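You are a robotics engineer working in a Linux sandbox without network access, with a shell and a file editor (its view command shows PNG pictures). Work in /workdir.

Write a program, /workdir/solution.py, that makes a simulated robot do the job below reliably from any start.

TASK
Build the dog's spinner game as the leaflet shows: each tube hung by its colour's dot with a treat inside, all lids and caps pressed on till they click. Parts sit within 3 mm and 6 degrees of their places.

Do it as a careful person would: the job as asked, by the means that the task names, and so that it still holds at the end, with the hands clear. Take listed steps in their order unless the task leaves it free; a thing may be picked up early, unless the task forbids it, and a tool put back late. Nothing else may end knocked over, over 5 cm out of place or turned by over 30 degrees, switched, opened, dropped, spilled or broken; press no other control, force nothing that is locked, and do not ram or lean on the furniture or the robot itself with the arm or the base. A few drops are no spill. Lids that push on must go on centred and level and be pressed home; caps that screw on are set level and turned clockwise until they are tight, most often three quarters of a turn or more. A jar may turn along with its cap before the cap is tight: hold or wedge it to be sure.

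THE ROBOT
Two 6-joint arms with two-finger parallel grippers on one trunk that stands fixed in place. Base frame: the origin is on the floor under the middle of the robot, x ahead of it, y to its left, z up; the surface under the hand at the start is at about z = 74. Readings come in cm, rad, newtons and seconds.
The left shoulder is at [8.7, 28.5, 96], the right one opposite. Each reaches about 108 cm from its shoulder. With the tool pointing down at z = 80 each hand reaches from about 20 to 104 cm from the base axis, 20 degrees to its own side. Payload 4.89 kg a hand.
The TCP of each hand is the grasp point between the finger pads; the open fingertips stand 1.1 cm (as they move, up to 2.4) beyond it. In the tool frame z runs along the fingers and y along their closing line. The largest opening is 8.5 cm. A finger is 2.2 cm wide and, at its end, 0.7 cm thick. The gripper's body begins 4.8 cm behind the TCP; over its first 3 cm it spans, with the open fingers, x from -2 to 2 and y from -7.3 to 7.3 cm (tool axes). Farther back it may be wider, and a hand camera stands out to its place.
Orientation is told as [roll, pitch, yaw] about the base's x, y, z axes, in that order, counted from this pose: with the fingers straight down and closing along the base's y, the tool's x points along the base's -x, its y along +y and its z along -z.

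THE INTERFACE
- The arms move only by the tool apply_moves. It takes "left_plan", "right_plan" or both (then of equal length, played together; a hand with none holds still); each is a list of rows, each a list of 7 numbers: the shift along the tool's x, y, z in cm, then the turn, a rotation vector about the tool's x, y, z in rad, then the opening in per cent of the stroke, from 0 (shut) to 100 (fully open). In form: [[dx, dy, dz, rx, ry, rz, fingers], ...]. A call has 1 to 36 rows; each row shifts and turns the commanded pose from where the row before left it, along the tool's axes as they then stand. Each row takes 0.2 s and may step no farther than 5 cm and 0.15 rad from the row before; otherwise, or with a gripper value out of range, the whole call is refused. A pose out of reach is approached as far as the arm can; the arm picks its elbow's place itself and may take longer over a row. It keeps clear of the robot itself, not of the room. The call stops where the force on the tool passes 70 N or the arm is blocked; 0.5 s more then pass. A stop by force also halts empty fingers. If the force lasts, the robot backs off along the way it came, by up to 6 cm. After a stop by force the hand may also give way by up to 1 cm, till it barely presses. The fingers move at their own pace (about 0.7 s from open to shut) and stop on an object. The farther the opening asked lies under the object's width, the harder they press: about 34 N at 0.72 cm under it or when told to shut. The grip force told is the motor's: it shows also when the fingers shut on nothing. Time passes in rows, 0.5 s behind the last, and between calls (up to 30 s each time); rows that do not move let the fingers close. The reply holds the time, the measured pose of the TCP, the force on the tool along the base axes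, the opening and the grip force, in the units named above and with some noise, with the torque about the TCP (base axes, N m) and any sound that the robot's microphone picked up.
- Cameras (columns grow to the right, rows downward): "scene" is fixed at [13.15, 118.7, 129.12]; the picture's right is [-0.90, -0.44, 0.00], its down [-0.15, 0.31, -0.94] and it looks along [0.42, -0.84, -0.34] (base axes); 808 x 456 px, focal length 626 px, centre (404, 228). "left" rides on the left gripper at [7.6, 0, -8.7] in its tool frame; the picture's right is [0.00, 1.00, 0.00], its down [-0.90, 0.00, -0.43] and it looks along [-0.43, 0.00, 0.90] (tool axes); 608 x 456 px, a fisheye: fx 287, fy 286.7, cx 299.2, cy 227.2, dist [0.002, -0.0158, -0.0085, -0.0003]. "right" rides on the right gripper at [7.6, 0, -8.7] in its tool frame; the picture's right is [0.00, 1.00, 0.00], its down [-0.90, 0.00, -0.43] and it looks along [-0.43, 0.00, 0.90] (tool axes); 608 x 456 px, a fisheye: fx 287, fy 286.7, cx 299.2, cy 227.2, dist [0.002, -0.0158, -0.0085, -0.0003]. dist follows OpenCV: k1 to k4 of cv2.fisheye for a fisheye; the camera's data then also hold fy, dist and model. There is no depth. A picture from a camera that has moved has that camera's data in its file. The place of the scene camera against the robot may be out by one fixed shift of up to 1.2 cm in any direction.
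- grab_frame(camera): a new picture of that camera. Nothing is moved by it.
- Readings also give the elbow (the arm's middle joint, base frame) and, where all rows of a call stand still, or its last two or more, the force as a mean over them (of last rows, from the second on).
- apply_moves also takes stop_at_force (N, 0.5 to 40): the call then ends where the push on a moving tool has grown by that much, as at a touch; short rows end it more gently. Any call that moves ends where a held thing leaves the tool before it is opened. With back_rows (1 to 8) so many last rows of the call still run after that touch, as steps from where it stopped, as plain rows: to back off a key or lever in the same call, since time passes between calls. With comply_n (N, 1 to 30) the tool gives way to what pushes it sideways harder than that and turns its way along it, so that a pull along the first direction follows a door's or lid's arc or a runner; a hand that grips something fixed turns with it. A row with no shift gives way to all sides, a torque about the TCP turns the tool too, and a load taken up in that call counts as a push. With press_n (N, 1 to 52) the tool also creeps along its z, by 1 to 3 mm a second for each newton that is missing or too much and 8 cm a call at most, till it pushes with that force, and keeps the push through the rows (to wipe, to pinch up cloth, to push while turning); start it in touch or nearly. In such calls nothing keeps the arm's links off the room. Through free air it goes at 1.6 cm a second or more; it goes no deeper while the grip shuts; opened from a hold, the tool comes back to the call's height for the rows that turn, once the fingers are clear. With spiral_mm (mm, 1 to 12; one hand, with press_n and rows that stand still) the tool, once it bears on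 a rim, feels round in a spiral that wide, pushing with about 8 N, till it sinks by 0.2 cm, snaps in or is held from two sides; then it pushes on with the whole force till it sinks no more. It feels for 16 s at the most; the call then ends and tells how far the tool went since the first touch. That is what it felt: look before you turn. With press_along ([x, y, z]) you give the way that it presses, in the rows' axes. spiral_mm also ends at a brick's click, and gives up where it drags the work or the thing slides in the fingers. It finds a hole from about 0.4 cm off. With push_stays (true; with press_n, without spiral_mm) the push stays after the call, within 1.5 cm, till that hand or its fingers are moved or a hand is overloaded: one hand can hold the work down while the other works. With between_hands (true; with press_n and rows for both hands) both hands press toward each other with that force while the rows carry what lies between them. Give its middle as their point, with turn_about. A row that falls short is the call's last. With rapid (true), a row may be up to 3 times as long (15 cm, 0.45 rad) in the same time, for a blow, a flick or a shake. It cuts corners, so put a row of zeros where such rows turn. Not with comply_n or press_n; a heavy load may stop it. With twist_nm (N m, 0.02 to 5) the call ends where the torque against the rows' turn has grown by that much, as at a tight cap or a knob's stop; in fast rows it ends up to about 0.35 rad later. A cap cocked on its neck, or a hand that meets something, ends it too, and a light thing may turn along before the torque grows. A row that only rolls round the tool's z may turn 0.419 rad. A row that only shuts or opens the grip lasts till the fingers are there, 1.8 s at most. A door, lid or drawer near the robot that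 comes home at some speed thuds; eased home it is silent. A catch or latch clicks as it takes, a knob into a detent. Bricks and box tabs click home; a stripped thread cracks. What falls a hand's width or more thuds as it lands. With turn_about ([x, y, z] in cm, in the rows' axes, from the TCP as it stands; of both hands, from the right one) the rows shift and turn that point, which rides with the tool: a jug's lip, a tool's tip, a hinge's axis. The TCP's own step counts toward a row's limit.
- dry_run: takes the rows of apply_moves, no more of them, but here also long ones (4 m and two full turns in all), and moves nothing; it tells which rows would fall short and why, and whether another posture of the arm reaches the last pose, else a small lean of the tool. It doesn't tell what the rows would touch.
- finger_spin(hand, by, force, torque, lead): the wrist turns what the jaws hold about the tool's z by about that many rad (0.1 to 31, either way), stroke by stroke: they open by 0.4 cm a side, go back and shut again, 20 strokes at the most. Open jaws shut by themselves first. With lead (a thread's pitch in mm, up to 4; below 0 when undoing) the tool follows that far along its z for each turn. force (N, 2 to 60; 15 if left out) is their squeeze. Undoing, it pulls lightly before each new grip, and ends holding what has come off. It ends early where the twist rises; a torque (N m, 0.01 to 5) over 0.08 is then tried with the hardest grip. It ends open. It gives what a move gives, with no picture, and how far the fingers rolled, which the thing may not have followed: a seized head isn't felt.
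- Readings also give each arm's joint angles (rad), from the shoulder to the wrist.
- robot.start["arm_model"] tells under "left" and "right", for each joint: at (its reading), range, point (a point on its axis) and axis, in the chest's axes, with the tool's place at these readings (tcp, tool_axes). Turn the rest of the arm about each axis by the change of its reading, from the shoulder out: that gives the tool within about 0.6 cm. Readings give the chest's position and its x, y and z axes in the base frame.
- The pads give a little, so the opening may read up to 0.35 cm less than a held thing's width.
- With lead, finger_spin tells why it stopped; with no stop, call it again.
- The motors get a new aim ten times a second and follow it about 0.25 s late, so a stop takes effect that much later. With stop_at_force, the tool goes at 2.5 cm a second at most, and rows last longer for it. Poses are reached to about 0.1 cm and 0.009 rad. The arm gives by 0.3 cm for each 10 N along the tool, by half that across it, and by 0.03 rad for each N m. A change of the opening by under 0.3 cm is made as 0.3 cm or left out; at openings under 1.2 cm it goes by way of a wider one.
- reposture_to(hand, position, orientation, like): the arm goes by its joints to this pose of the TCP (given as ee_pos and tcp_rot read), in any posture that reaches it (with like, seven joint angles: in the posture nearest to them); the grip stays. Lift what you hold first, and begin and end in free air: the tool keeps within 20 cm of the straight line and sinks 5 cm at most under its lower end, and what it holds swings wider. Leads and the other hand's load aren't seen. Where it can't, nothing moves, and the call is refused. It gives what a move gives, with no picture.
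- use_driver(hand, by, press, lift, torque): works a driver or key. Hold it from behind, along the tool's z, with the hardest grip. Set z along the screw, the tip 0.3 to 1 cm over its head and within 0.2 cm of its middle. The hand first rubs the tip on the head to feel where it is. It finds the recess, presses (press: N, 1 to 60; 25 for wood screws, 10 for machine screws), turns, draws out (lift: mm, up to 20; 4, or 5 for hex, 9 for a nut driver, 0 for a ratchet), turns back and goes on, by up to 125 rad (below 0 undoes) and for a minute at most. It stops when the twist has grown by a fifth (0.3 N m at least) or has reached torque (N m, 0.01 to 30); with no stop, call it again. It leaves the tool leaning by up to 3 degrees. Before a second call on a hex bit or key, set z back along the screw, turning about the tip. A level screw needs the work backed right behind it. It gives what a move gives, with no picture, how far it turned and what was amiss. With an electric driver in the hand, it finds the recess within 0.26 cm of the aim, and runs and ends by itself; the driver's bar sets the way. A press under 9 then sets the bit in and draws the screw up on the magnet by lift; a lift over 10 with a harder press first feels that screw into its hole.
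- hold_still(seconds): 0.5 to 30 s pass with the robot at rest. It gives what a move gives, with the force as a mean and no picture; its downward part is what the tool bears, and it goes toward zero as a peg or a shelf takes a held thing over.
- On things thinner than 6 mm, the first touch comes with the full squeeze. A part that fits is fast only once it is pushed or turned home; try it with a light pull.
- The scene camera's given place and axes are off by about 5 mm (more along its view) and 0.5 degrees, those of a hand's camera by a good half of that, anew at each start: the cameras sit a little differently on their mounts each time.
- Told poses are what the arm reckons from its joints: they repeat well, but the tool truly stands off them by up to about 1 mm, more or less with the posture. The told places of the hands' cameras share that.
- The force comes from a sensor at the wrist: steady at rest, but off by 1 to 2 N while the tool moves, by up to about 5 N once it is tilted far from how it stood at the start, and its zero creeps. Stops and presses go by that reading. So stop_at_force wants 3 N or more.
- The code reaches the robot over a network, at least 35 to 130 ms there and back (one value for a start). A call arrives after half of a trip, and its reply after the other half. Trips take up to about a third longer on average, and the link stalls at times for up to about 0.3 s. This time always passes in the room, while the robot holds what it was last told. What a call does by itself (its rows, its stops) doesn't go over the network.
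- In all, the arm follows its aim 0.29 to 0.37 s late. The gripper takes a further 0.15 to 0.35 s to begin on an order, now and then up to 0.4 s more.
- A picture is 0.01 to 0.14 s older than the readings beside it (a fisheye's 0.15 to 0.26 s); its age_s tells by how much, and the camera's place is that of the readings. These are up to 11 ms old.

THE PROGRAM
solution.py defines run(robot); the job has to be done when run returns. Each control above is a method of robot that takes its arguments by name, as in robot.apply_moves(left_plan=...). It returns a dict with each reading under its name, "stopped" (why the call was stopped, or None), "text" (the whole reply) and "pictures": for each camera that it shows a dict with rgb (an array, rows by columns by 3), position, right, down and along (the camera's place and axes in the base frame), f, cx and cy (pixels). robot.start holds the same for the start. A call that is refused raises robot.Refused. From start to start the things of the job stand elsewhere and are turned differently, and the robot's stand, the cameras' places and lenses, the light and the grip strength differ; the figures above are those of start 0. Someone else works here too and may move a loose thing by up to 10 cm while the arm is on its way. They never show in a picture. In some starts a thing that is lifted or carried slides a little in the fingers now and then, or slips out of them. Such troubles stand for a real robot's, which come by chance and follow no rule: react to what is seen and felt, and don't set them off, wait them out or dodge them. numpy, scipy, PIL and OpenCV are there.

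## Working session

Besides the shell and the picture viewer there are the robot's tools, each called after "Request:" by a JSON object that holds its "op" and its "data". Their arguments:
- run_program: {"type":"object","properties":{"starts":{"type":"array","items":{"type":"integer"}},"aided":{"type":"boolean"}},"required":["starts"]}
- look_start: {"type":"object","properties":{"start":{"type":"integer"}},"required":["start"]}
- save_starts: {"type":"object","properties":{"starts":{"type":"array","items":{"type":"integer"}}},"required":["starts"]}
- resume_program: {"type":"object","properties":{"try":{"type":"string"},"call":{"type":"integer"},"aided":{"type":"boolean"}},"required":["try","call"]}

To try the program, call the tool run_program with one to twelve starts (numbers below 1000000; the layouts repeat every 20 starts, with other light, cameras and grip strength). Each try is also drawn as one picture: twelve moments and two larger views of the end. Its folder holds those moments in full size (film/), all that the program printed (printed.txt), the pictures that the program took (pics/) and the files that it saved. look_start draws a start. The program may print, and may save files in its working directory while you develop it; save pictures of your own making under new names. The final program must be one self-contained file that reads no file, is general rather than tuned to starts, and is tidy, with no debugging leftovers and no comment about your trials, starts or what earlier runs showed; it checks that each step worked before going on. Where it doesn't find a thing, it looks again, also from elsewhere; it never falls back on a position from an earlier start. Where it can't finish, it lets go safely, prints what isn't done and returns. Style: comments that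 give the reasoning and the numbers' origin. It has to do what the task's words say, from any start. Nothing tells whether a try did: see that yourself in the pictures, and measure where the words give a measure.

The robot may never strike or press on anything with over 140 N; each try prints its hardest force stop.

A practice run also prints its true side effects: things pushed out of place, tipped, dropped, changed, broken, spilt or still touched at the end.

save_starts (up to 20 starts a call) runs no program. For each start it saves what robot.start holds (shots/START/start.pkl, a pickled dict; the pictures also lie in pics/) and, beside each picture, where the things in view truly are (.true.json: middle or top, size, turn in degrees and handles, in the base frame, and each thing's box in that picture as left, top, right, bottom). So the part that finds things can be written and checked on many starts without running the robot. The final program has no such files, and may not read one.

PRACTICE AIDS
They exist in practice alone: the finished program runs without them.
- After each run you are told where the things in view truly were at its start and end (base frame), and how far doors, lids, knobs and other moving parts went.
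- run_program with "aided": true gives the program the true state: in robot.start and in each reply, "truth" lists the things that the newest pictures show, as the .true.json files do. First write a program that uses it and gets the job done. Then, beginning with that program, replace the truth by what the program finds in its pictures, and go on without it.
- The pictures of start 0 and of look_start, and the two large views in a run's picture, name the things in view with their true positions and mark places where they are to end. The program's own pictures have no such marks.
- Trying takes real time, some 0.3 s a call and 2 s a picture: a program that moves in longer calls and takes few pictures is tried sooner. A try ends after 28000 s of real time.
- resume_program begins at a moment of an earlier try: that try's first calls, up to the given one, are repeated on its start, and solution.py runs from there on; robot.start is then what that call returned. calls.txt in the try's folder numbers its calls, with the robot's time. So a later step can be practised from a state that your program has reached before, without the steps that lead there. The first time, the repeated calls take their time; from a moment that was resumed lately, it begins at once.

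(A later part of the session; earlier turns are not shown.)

View /workdir/v/m.png

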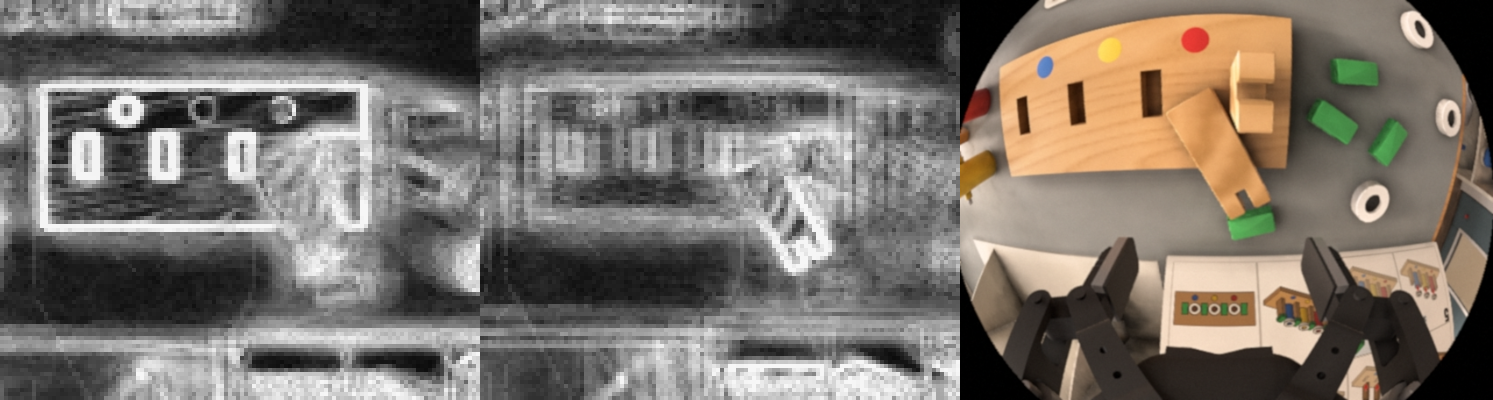

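```bash
cd /workdir && ls && wc -l src/* && cat dev/build.py
```

```text
dev
pics
runs
shots
solution.py
src
start0
tool_mont.py
v
  296 src/a_geometry.py
  184 src/b_vision.py
  294 src/c_finding.py
  201 src/d_arm.py
  112 src/e_plan.py
  166 src/f_scene.py
  174 src/g_planner.py
  426 src/h_job.py
 1853 total
import glob,sys
s=''.join(open(f).read() for f in sorted(glob.glob('/workdir/src/*.py')))
if sys.argv[1:]!=['final']: s+=open('/workdir/dev/debug.py').read()+''.join(open(f).read() for f in sys.argv[1:])
compile(s,'solution.py','exec'); open('/workdir/solution.py','w').write(s); print(s.count('\n'),'lines')
```

```bash
cd /workdir && cat src/a_geometry.py src/b_vision.py
```

```text
"""Builds the dog's spinner game in the leaflet's order: posts, tubes, treats, lids, caps.

Lengths are in cm, forces in N and angles in rad unless a name says otherwise. A pose is a
4 x 4 matrix. Every part is found with the hand cameras by fitting the edges of its model to
the pictures, and is measured anew by the arm that handles it just before it is touched.
"""
import contextlib
import functools
import itertools
from dataclasses import dataclass

import cv2
import numpy as np
from scipy import ndimage
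from scipy.spatial import ConvexHull
from scipy.spatial.transform import Rotation

# ---------------------------------------------------------------------------- poses

DOWN = np.diag([-1.0, 1.0, -1.0])  # the tool's axes at roll = pitch = yaw = 0
UP = np.array([0.0, 0.0, 1.0])
DEG = np.pi / 180


def pose(shift=(0, 0, 0), turn=(0, 0, 0)):
    """The pose with this origin and this rotation vector."""
    T = np.eye(4)
    T[:3, :3] = Rotation.from_rotvec(turn).as_matrix()
    T[:3, 3] = shift
    return T


def level(shift, yaw):
    return pose(shift, (0, 0, yaw))


def tool_pose(at, yaw, lean=0.0):
    """The hand turned by yaw, then leant about its closing line; lean > 0 lowers the camera."""
    T = level(at, yaw) @ pose(turn=(0, -lean, 0))
    T[:3, :3] = T[:3, :3] @ DOWN
    return T


def yaw_and_lean(T):
    """The inverse of tool_pose, for a closing line that is about level."""
    yaw = np.arctan2(-T[0, 1], T[1, 1])
    return yaw, np.arctan2(T[0, 2] * np.cos(yaw) + T[1, 2] * np.sin(yaw), -T[2, 2])


def levelled(T):
    """The nearest pose of the tool whose closing line is level."""
    return tool_pose(T[:3, 3], *yaw_and_lean(T))


def inverse(T):
    return np.linalg.inv(T)


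def carry(T, points):
    return np.asarray(points, float) @ T[:3, :3].T + T[:3, 3]


def raised(T, height):
    return pose((0, 0, height)) @ T


def spun(T, angle, about):
    """The pose turned about the upright through a point."""
    return level(about, angle) @ pose(-np.asarray(about)) @ T


def heading(yaw):
    return np.array([np.cos(yaw), np.sin(yaw), 0])


def yaw_of(direction):
    return np.arctan2(direction[1], direction[0])


def wrap(angle, period=2 * np.pi):
    return (angle + period / 2) % period - period / 2


def unit(v):
    return v / (np.linalg.norm(v, axis=-1, keepdims=True) + 1e-12)


def angle_between(a, b):
    return np.arccos(np.clip(a @ b, -1, 1))


def grid(*axes):
    """All combinations of the axes' values, one in each row."""
    return np.stack(np.meshgrid(*axes, indexing='ij'), -1).reshape(-1, len(axes))


# ---------------------------------------------------------------------------- shapes


def box(x, y, z):
    return grid(x, y, z).astype(float)


def circle(radius, z, count=48):
    a = np.arange(count) * 2 * np.pi / count
    return np.stack([radius * np.cos(a), radius * np.sin(a), z + 0 * a], -1)


def lathe(*profile, count=48):
    """The corners of a round solid from its (radius, z) outline."""
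    return np.vstack([circle(radius, z, count) for radius, z in profile])


def rectangle(half_x, half_y, z):
    return np.array([[-half_x, -half_y, z], [half_x, -half_y, z], [half_x, half_y, z], [-half_x, half_y, z]])


class Solid:
    """A convex body, given by its corners."""

    def __init__(self, corners):
        self.corners = np.asarray(corners, float)
        self.hull = ConvexHull(self.corners)
        self.planes = np.unique(self.hull.equations.round(6), axis=0)

    def distance(self, points):
        """How far points lie outside the farthest face; below 0 inside."""
        return (points @ self.planes[:, :3].T + self.planes[:, 3]).max(-1)

    def hides(self, points, eye, margin):
        """Whether the solid, grown by margin, cuts the line from each point to the eye."""
        start = points @ self.planes[:, :3].T + self.planes[:, 3] - margin
        end = self.planes[:, :3] @ eye + self.planes[:, 3] - margin
        crossing = start / (start - end + 1e-12)
        enters = np.where(start > 0, np.where(end > 0, 1, crossing), 0).max(1)
        leaves = np.where((start <= 0) & (end > 0), crossing, 1).min(1)
        return enters < leaves

    def edges(self):
        """Each edge's two ends and the normals of its two faces."""
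        normals = self.hull.equations[:, :3]
        for face, others in enumerate(self.hull.neighbors):
            for k, other in enumerate(others):
                if other > face and normals[face] @ normals[other] < 0.99999:
                    a, b = self.corners[np.delete(self.hull.simplices[face], k)]
                    yield a, b, normals[face], normals[other]


def along(a, b, spacing):
    count = max(1, round(np.linalg.norm(b - a) / spacing))
    return a + ((np.arange(count) + 0.5) / count)[:, None] * (b - a)


class Shape:
    """A union of solids, with closed outlines (hole rims, dots) that show from above or from below."""

    def __init__(self, solids, above=(), below=(), spacing=0.2):
        self.solids = [Solid(corners) for corners in solids]
        self.corners = np.vstack([solid.corners for solid in self.solids])
        self.low, self.high = self.corners.min(0), self.corners.max(0)
        self.centre = (self.low + self.high) / 2
        self.radius = np.linalg.norm(self.corners - self.centre, axis=1).max()
        rows = []
        for solid in self.solids:
            for a, b, n1, n2 in solid.edges():
                points = along(a, b, spacing)
                for other in self.solids:  # where two solids meet flush, no edge shows
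                    if other is not solid:
                        points = points[other.distance(points) > 0.01]
                rows += [[p, unit(b - a), n1, n2] for p in points]
        for mark, normal in [(mark, UP) for mark in above] + [(mark, -UP) for mark in below]:
            for a, b in zip(mark, np.roll(mark, -1, 0)):
                rows += [[p, unit(b - a), normal, normal] for p in along(a, b, spacing)]
        self.points, self.tangents, self.n1, self.n2 = np.array(rows).transpose(1, 0, 2)
        self.in_hollow = self.solids[0].distance(self.points) < -0.1

    def outline(self, eye):
        """Points and tangents of the lines that show from the eye (in the shape's own axes)."""
        ray = eye - self.points
        front1, front2 = (self.n1 * ray).sum(1) > 0, (self.n2 * ray).sum(1) > 0
        bend = (self.n1 * self.n2).sum(1)
        rounded = (bend > 0.8) & (bend < 1)  # a facet of a round face shows only as a silhouette
        shown = (front1 != front2) | (front1 & ~rounded)
        tangents = np.where(rounded[:, None], unit(np.cross(self.n1 + self.n2, ray)), self.tangents)[shown]
        points = self.points[shown]
        clear = ~self.hides(points, eye, -0.03) | self.in_hollow[shown]
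        return points[clear], tangents[clear]

    def hides(self, points, eye, margin):
        ray = eye - points
        nearest = np.clip(((self.centre - points) * ray).sum(1) / (ray * ray).sum(1), 0, 1)
        near = np.linalg.norm(points + nearest[:, None] * ray - self.centre, axis=1) < self.radius + 0.5
        hidden = np.zeros(len(points), bool)
        if near.any():
            hidden[near] = np.any([solid.hides(points[near], eye, margin) for solid in self.solids], 0)
        return hidden


# The game's parts, measured in close pictures. Each origin is the middle of the underside.
# The board's x runs along its slots; posts, tubes and caps are placed with their x along it.
BOARD_TOP = 2.6
SLOT_FLOOR = 1.0
SLOT_X = (-11.7, -3.9, 3.9, 11.7)
DOT_X = (-7.8, 0.0, 7.8)
DOT_Y = -4.6
POST_TOP = 11.2
FORK_FLOOR = 9.0
TUBE_TOP = 9.2
PIN_Z, PIN_RADIUS = 6.0, 0.4
TREAT_RADIUS = 1.1
SKIRT = 1.0  # how far a lid or a cap reaches down over what it closes
SKIRT_RADIUS = 2.2  # inside a lid, 1 mm clear of the tube
# Tubes and lids look round, but to the jaws they have twelve flats, with a corner on their x axis.
FACET = 30 * DEG


def post_solids():
    """Two prongs of full length, their tips bevelled by 1.5 mm, and the web between them."""
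    outline = [(0.5, 0), (2.0, 0), (2.1, 0.1), (2.1, POST_TOP - 0.15), (1.95, POST_TOP),
               (0.65, POST_TOP), (0.5, POST_TOP - 0.15)]
    prong = np.array([(x, y, z) for x in (-0.9, 0.9) for y, z in outline])
    return [prong, prong * [1, -1, 1], box((-0.9, 0.9), (-0.5, 0.5), (0, FORK_FLOOR))]


def cap_solid():
    """A box of 2.5 x 4.9 x 1.7 with its upper edges rounded by 2 mm."""
    rounding = [rectangle(1.05 + 0.2 * np.cos(a), 2.25 + 0.2 * np.cos(a), 1.5 + 0.2 * np.sin(a))
                for a in np.linspace(0, np.pi / 2, 4)]
    return np.vstack([rectangle(1.25, 2.45, 0)] + rounding)


def tube_solids():
    """The tube, and on either side a hub and a pin."""
    stubs = [lathe((radius, 1.9 * side), (radius, reach * side), count=24)[:, [2, 0, 1]] + [0, 0, PIN_Z]
             for side in (1, -1) for radius, reach in ((0.7, 2.95), (PIN_RADIUS, 3.8))]
    return [lathe((2.1, 0), (2.1, TUBE_TOP))] + stubs


SHAPES = {
    'board': Shape([box((-16, 16), (-7, 7), (0, BOARD_TOP))],
                   [rectangle(0.93, 2.13, BOARD_TOP) + [x, 0, 0] for x in SLOT_X]
                   + [circle(1.19, BOARD_TOP, 20) + [x, DOT_Y, 0] for x in DOT_X], spacing=0.5),
    'post': Shape(post_solids()),
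    'tube': Shape(tube_solids(), [circle(1.8, TUBE_TOP)]),
    'treat': Shape([lathe(*[(TREAT_RADIUS * np.sin(a), TREAT_RADIUS * (1 - np.cos(a)))
                            for a in np.linspace(0.1, np.pi - 0.1, 16)], count=32)]),
    'lid': Shape([lathe((2.45, 0), (2.45, 1.4))], [circle(1.2, 1.4, 36)],
                 [circle(SKIRT_RADIUS, 0), circle(1.2, SKIRT, 36)]),
    'cap': Shape([cap_solid()], below=[rectangle(1.0, 2.2, 0)]),
}


def resting(kind, turn):
    """The pose of a part that is turned so and lies on the plane z = 0, its middle over the origin."""
    shape, T = SHAPES[kind], pose(turn=turn)
    return pose((*-carry(T, shape.centre)[:2], -carry(T, shape.corners)[:, 2].min())) @ T


# How a part can come to rest: as it is laid out, or turned about its x or y by so many degrees.
# The long ones may be propped up on something at any angle. Each may also lie end for end.
PROPPED = (90, 75, 58, 40, 22)
RESTS = {kind: [resting(kind, (x * DEG, y * DEG, 0)) for x, y in [(0, 0)] + turns] for kind, turns in {
    'post': [(0, tilt) for tilt in PROPPED] + [(tilt, 0) for tilt in PROPPED],
    'tube': [(tilt, 0) for tilt in PROPPED],
    'treat': [],
    'lid': [(90, 0)],
    'cap': [(90, 0), (0, 90)],
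}.items()}


def end_for_end(kind, T):
    centre = SHAPES[kind].centre
    return T @ pose(centre, (0, np.pi, 0)) @ pose(-centre)


# ---------------------------------------------------------------------------- the hand

STROKE = 8.53
RELEASE_GAP = 0.55  # between each finger and a part that it has let go
CAMERA = (7.6, 0, -8.7)


def fingertip(opening):
    """How far the fingertips stand beyond the TCP: each swings on a 5.75 cm link as it closes."""
    return 1.1 + np.sqrt(5.75 ** 2 - (3.7 - (STROKE - opening) / 2) ** 2) - 4.4


def hand_solids(opening):
    """The fingers' pads and links and the gripper's body, in the tool's axes."""
    tip, y = fingertip(opening), opening / 2
    pad = np.vstack([box((-1.1, 1.1), (y, y + 0.75), [tip]), box((-1.1, 1.1), (y, y + 1.35), [tip - 3.75])])
    links = np.vstack([box((-1.95, 1.95), (y + 0.1, y + 1.5), [tip - 3.6]),
                       box((-1.4, 1.4), [y + 3.1], [tip - 5.1]),
                       box((-1.95, 1.95), (0.7, max(y + 3.1, 5.5)), [-6.5])])
    body = [box((-2, 2), (-3.75, 3.75), (-5.2, -7)), lathe((3.75, -6.8), (3.75, -14), count=16)]
    return [pad, pad * [1, -1, 1], links, links * [1, -1, 1]] + body


# ---------------------------------------------------------------------------- pictures


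class View:
    """One picture of a hand camera, with where that hand and its fingers stood."""

    def __init__(self, picture, arm):
        self.arm, self.tool = arm, arm.measured()
        # The camera's told place is off by a shift that is fixed in the base frame. The mean of how
        # it stands to the told TCP gives that shift, and then the TCP at the moment of the picture.
        arm.offsets.append(picture['position'] - carry(self.tool, CAMERA))
        position = picture['position'] - np.mean(arm.offsets, 0)
        self.tool[:3, 3] = position - self.tool[:3, :3] @ CAMERA
        self.fingers = [Solid(corners) for corners in hand_solids(arm.opening())]
        self.rgb = np.asarray(picture['rgb'])
        self.focal = np.array([picture['f'], picture['fy']])
        self.centre = np.array([picture['cx'], picture['cy']])
        self.dist = picture['dist']
        axes = np.column_stack([picture['right'], picture['down'], picture['along']])
        self.told = pose(position, Rotation.from_matrix(axes).as_rotvec())

    def camera(self):
        return self.told @ pose(self.arm.mount[:3], self.arm.mount[3:])

    def pixels(self, points):
        """OpenCV's fisheye model, for points in the camera's axes."""
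        r = np.hypot(points[..., 0], points[..., 1]) + 1e-9
        theta = np.arctan2(r, points[..., 2])
        t2, k = np.minimum(theta, 1.3) ** 2, self.dist
        bent = theta * (1 + t2 * (k[0] + t2 * (k[1] + t2 * (k[2] + t2 * k[3]))))
        return points[..., :2] * (bent / r)[..., None] * self.focal + self.centre

    def project(self, points):
        return self.pixels(carry(inverse(self.camera()), points))

    def framed(self, uv):
        """Within the picture and the lens's circle, which is about one focal length in radius."""
        return ((uv[..., 1] > 3) & (uv[..., 1] < self.rgb.shape[0] - 4)
                & (np.linalg.norm((uv - self.centre) / self.focal, axis=-1) < 0.97))

    def shows(self, points, others):
        """Which points (base frame) are in the picture, behind neither a finger nor another part."""
        eye = self.camera()[:3, 3]
        shown = self.framed(self.project(points))
        to_tool = inverse(self.tool)
        for solid in self.fingers:
            shown &= ~solid.hides(carry(to_tool, points), carry(to_tool, eye), 0.05)
        for shape, T in others:
            shown &= ~shape.hides(carry(inverse(T), points), carry(inverse(T), eye), 0.1)
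        return shown

    def colours(self, uv):
        uv = np.asarray(uv, np.float32)
        return cv2.remap(self.rgb.astype(np.float32), uv[..., 0], uv[..., 1], cv2.INTER_CUBIC)


def visible_outline(shape, in_camera, view, others):
    """The pixels of the shape's outline that show, their normals, and their points on the shape."""
    points, tangents = shape.outline(inverse(in_camera)[:3, 3])
    shown = view.shows(carry(view.camera() @ in_camera, points), others)
    points, tangents = points[shown], tangents[shown]
    uv = view.pixels(carry(in_camera, points))
    return uv, unit(view.pixels(carry(in_camera, points + 0.01 * tangents)) - uv)[:, ::-1] * [1, -1], points


STEP = 0.25  # pixels between the samples across an edge


def edge_strength(view, uv, normals, reach):
    """The change of colour per pixel along each normal, every STEP from -reach to reach."""
    across = np.arange(-reach - 3, reach + 3 + STEP / 2, STEP)
    tangents = normals[:, ::-1] * [1, -1]
    line = uv[:, None] + across[:, None] * normals[:, None]
    colours = np.mean([view.colours(line + k * tangents[:, None]) for k in (-1, 0, 1)], 0)
    slope = ndimage.gaussian_filter1d(colours, 0.7 / STEP, axis=1, order=1) / STEP
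    trim = round(3 / STEP)
    return np.linalg.norm(slope, axis=-1)[:, trim:-trim]


EDGE_FLOOR = 4.0  # grey levels per pixel; the cameras' grain stays below this


def nearest_edges(strength, expected, window):
    """For each profile, the offset (pixels) of its best peak near the expected one, or NaN."""
    offsets = (np.arange(strength.shape[1]) - (strength.shape[1] - 1) / 2)[1:-1] * STEP
    left, mid, right = strength[:, :-2], strength[:, 1:-1], strength[:, 2:]
    miss = (offsets - expected[:, None]) / window
    peaks = (mid > left) & (mid >= right) & (mid > EDGE_FLOOR) & (abs(miss) < 1)
    best = (peaks * np.sqrt(mid) * np.exp(-miss ** 2)).argmax(1)
    rows = np.arange(len(best))
    a, b, c = left[rows, best], mid[rows, best], right[rows, best]
    return np.where(peaks[rows, best], offsets[best] + STEP * (a - c) / (2 * (a - 2 * b + c) - 1e-9), np.nan)


def best_offset(strength, slopes, spread):
    """The change of parameters within +-spread that lays the most model points on edges.

    Trying the whole range keeps the fit from settling on a nearby parallel edge or a shadow.
    """
    score = ndimage.gaussian_filter1d(strength / (strength + 4 * EDGE_FLOOR), 0.6 / STEP, axis=1)
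    rows, last = np.arange(len(score))[:, None], score.shape[1] - 1
    random = np.random.default_rng(0)
    leaders = np.zeros((1, len(spread)))
    for scale in (1, 0.3, 0.1):
        tries = leaders[random.integers(len(leaders), size=1500)]
        tries = np.vstack([leaders, tries + random.uniform(-scale, scale, tries.shape) * spread])
        index = np.clip(np.rint(slopes @ tries.T / STEP + last / 2), 0, last).astype(int)
        leaders = tries[np.argsort(-score[rows, index].mean(0))[:8]]
    return leaders[0]


def align(shape, views, placed, spread, others=(), stiff=1.0):
    """Fits parameters so that the shape's outline lies on the edges in the views.

    placed(parameters, view) gives the shape's pose in the view's camera axes. The parameters
    start at 0 and are sought within about +-spread. Gives them, and the share of the visible
    outline that lies on an edge in each view (NaN where too little of it shows).
    """
    spread = np.asarray(spread, float)
    d = np.zeros(len(spread))
    for search, window in ((1, 2.0), (0.3, 1.5), (0, 1.2)):
        strengths, slopes = [], []
        for view in views:
            uv, normals, points = visible_outline(shape, placed(d, view), view, others)
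            slopes.append(np.column_stack([
                ((view.pixels(carry(placed(d + 1e-4 * e, view), points)) - uv) * normals).sum(1) / 1e-4
                for e in np.eye(len(d))]))
            strengths.append((view, uv, normals))
        counts = [len(s) for s in slopes]
        slopes = np.vstack(slopes)
        if len(slopes) < 12:
            return d, np.full(len(views), np.nan)
        reach = int(min(40, search * np.linalg.norm(slopes * spread, axis=1).max())) + 3
        strength = np.vstack([edge_strength(view, uv, normals, reach) for view, uv, normals in strengths if len(uv)])
        few = slice(None, None, 1 + len(slopes) // 500)
        change = best_offset(strength[few], slopes[few], search * spread) if search else 0 * d
        found = nearest_edges(strength, slopes @ change, window)
        J, r = slopes[np.isfinite(found)], found[np.isfinite(found)]
        # Neighbouring points err alike, so each counts as if it were good to only 2 pixels.
        prior = np.diag((2.0 * stiff / spread) ** 2)
        for _ in range(6):
            weight = 1 / (1 + ((r - J @ change) / (window / 3)) ** 2)
            change = np.linalg.solve(J.T * weight @ J + prior, J.T * weight @ r - prior @ d)
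        d = d + change
    on_edge = np.split(abs(found - slopes @ change) < 0.8, np.cumsum(counts)[:-1])
    return d, np.array([hits.mean() if len(hits) >= 12 else np.nan for hits in on_edge])


def fit(shape, T, views, spread, others=(), about=None, stiff=1.0):
    """The pose near T that fits the views, and the mean share of its outline that was found.

    spread is how far it may be off: three shifts and three turns in the axes of the pose
    `about` (the shape's own if left out); 0 holds that one fixed.
    """
    about = T if about is None else about
    free = np.flatnonzero(spread)
    rest = inverse(about) @ T

    def moved(d):
        change = np.zeros(6)
        change[free] = d
        return about @ pose(change[:3], change[3:]) @ rest

    to_camera = {view: inverse(view.camera()) for view in views}
    d, support = align(shape, views, lambda d, view: to_camera[view] @ moved(d), np.array(spread)[free], others, stiff)
    return moved(d), np.nanmean(support) if np.isfinite(support).any() else np.nan


def calibrate(arm, views, T, others):
    """Finds how the arm's camera sits on its mount from views of the board; gives the board's pose."""
    def moved(d):
        return T @ level(d[:3], d[3])

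    def placed(d, view):
        mount = arm.mount + d[4:]
        return inverse(view.told @ pose(mount[:3], mount[3:])) @ moved(d)

    # The cameras' told places are off by about 3 mm (more along the view) and 0.3 degrees.
    spread = [0.3, 0.3, 0.15, 0.015, 0.3, 0.3, 0.8, 0.008, 0.008, 0.008]
    d, support = align(SHAPES['board'], views, placed, spread, others)
    arm.mount = arm.mount + d[4:]
    return moved(d), np.nanmean(support)
```

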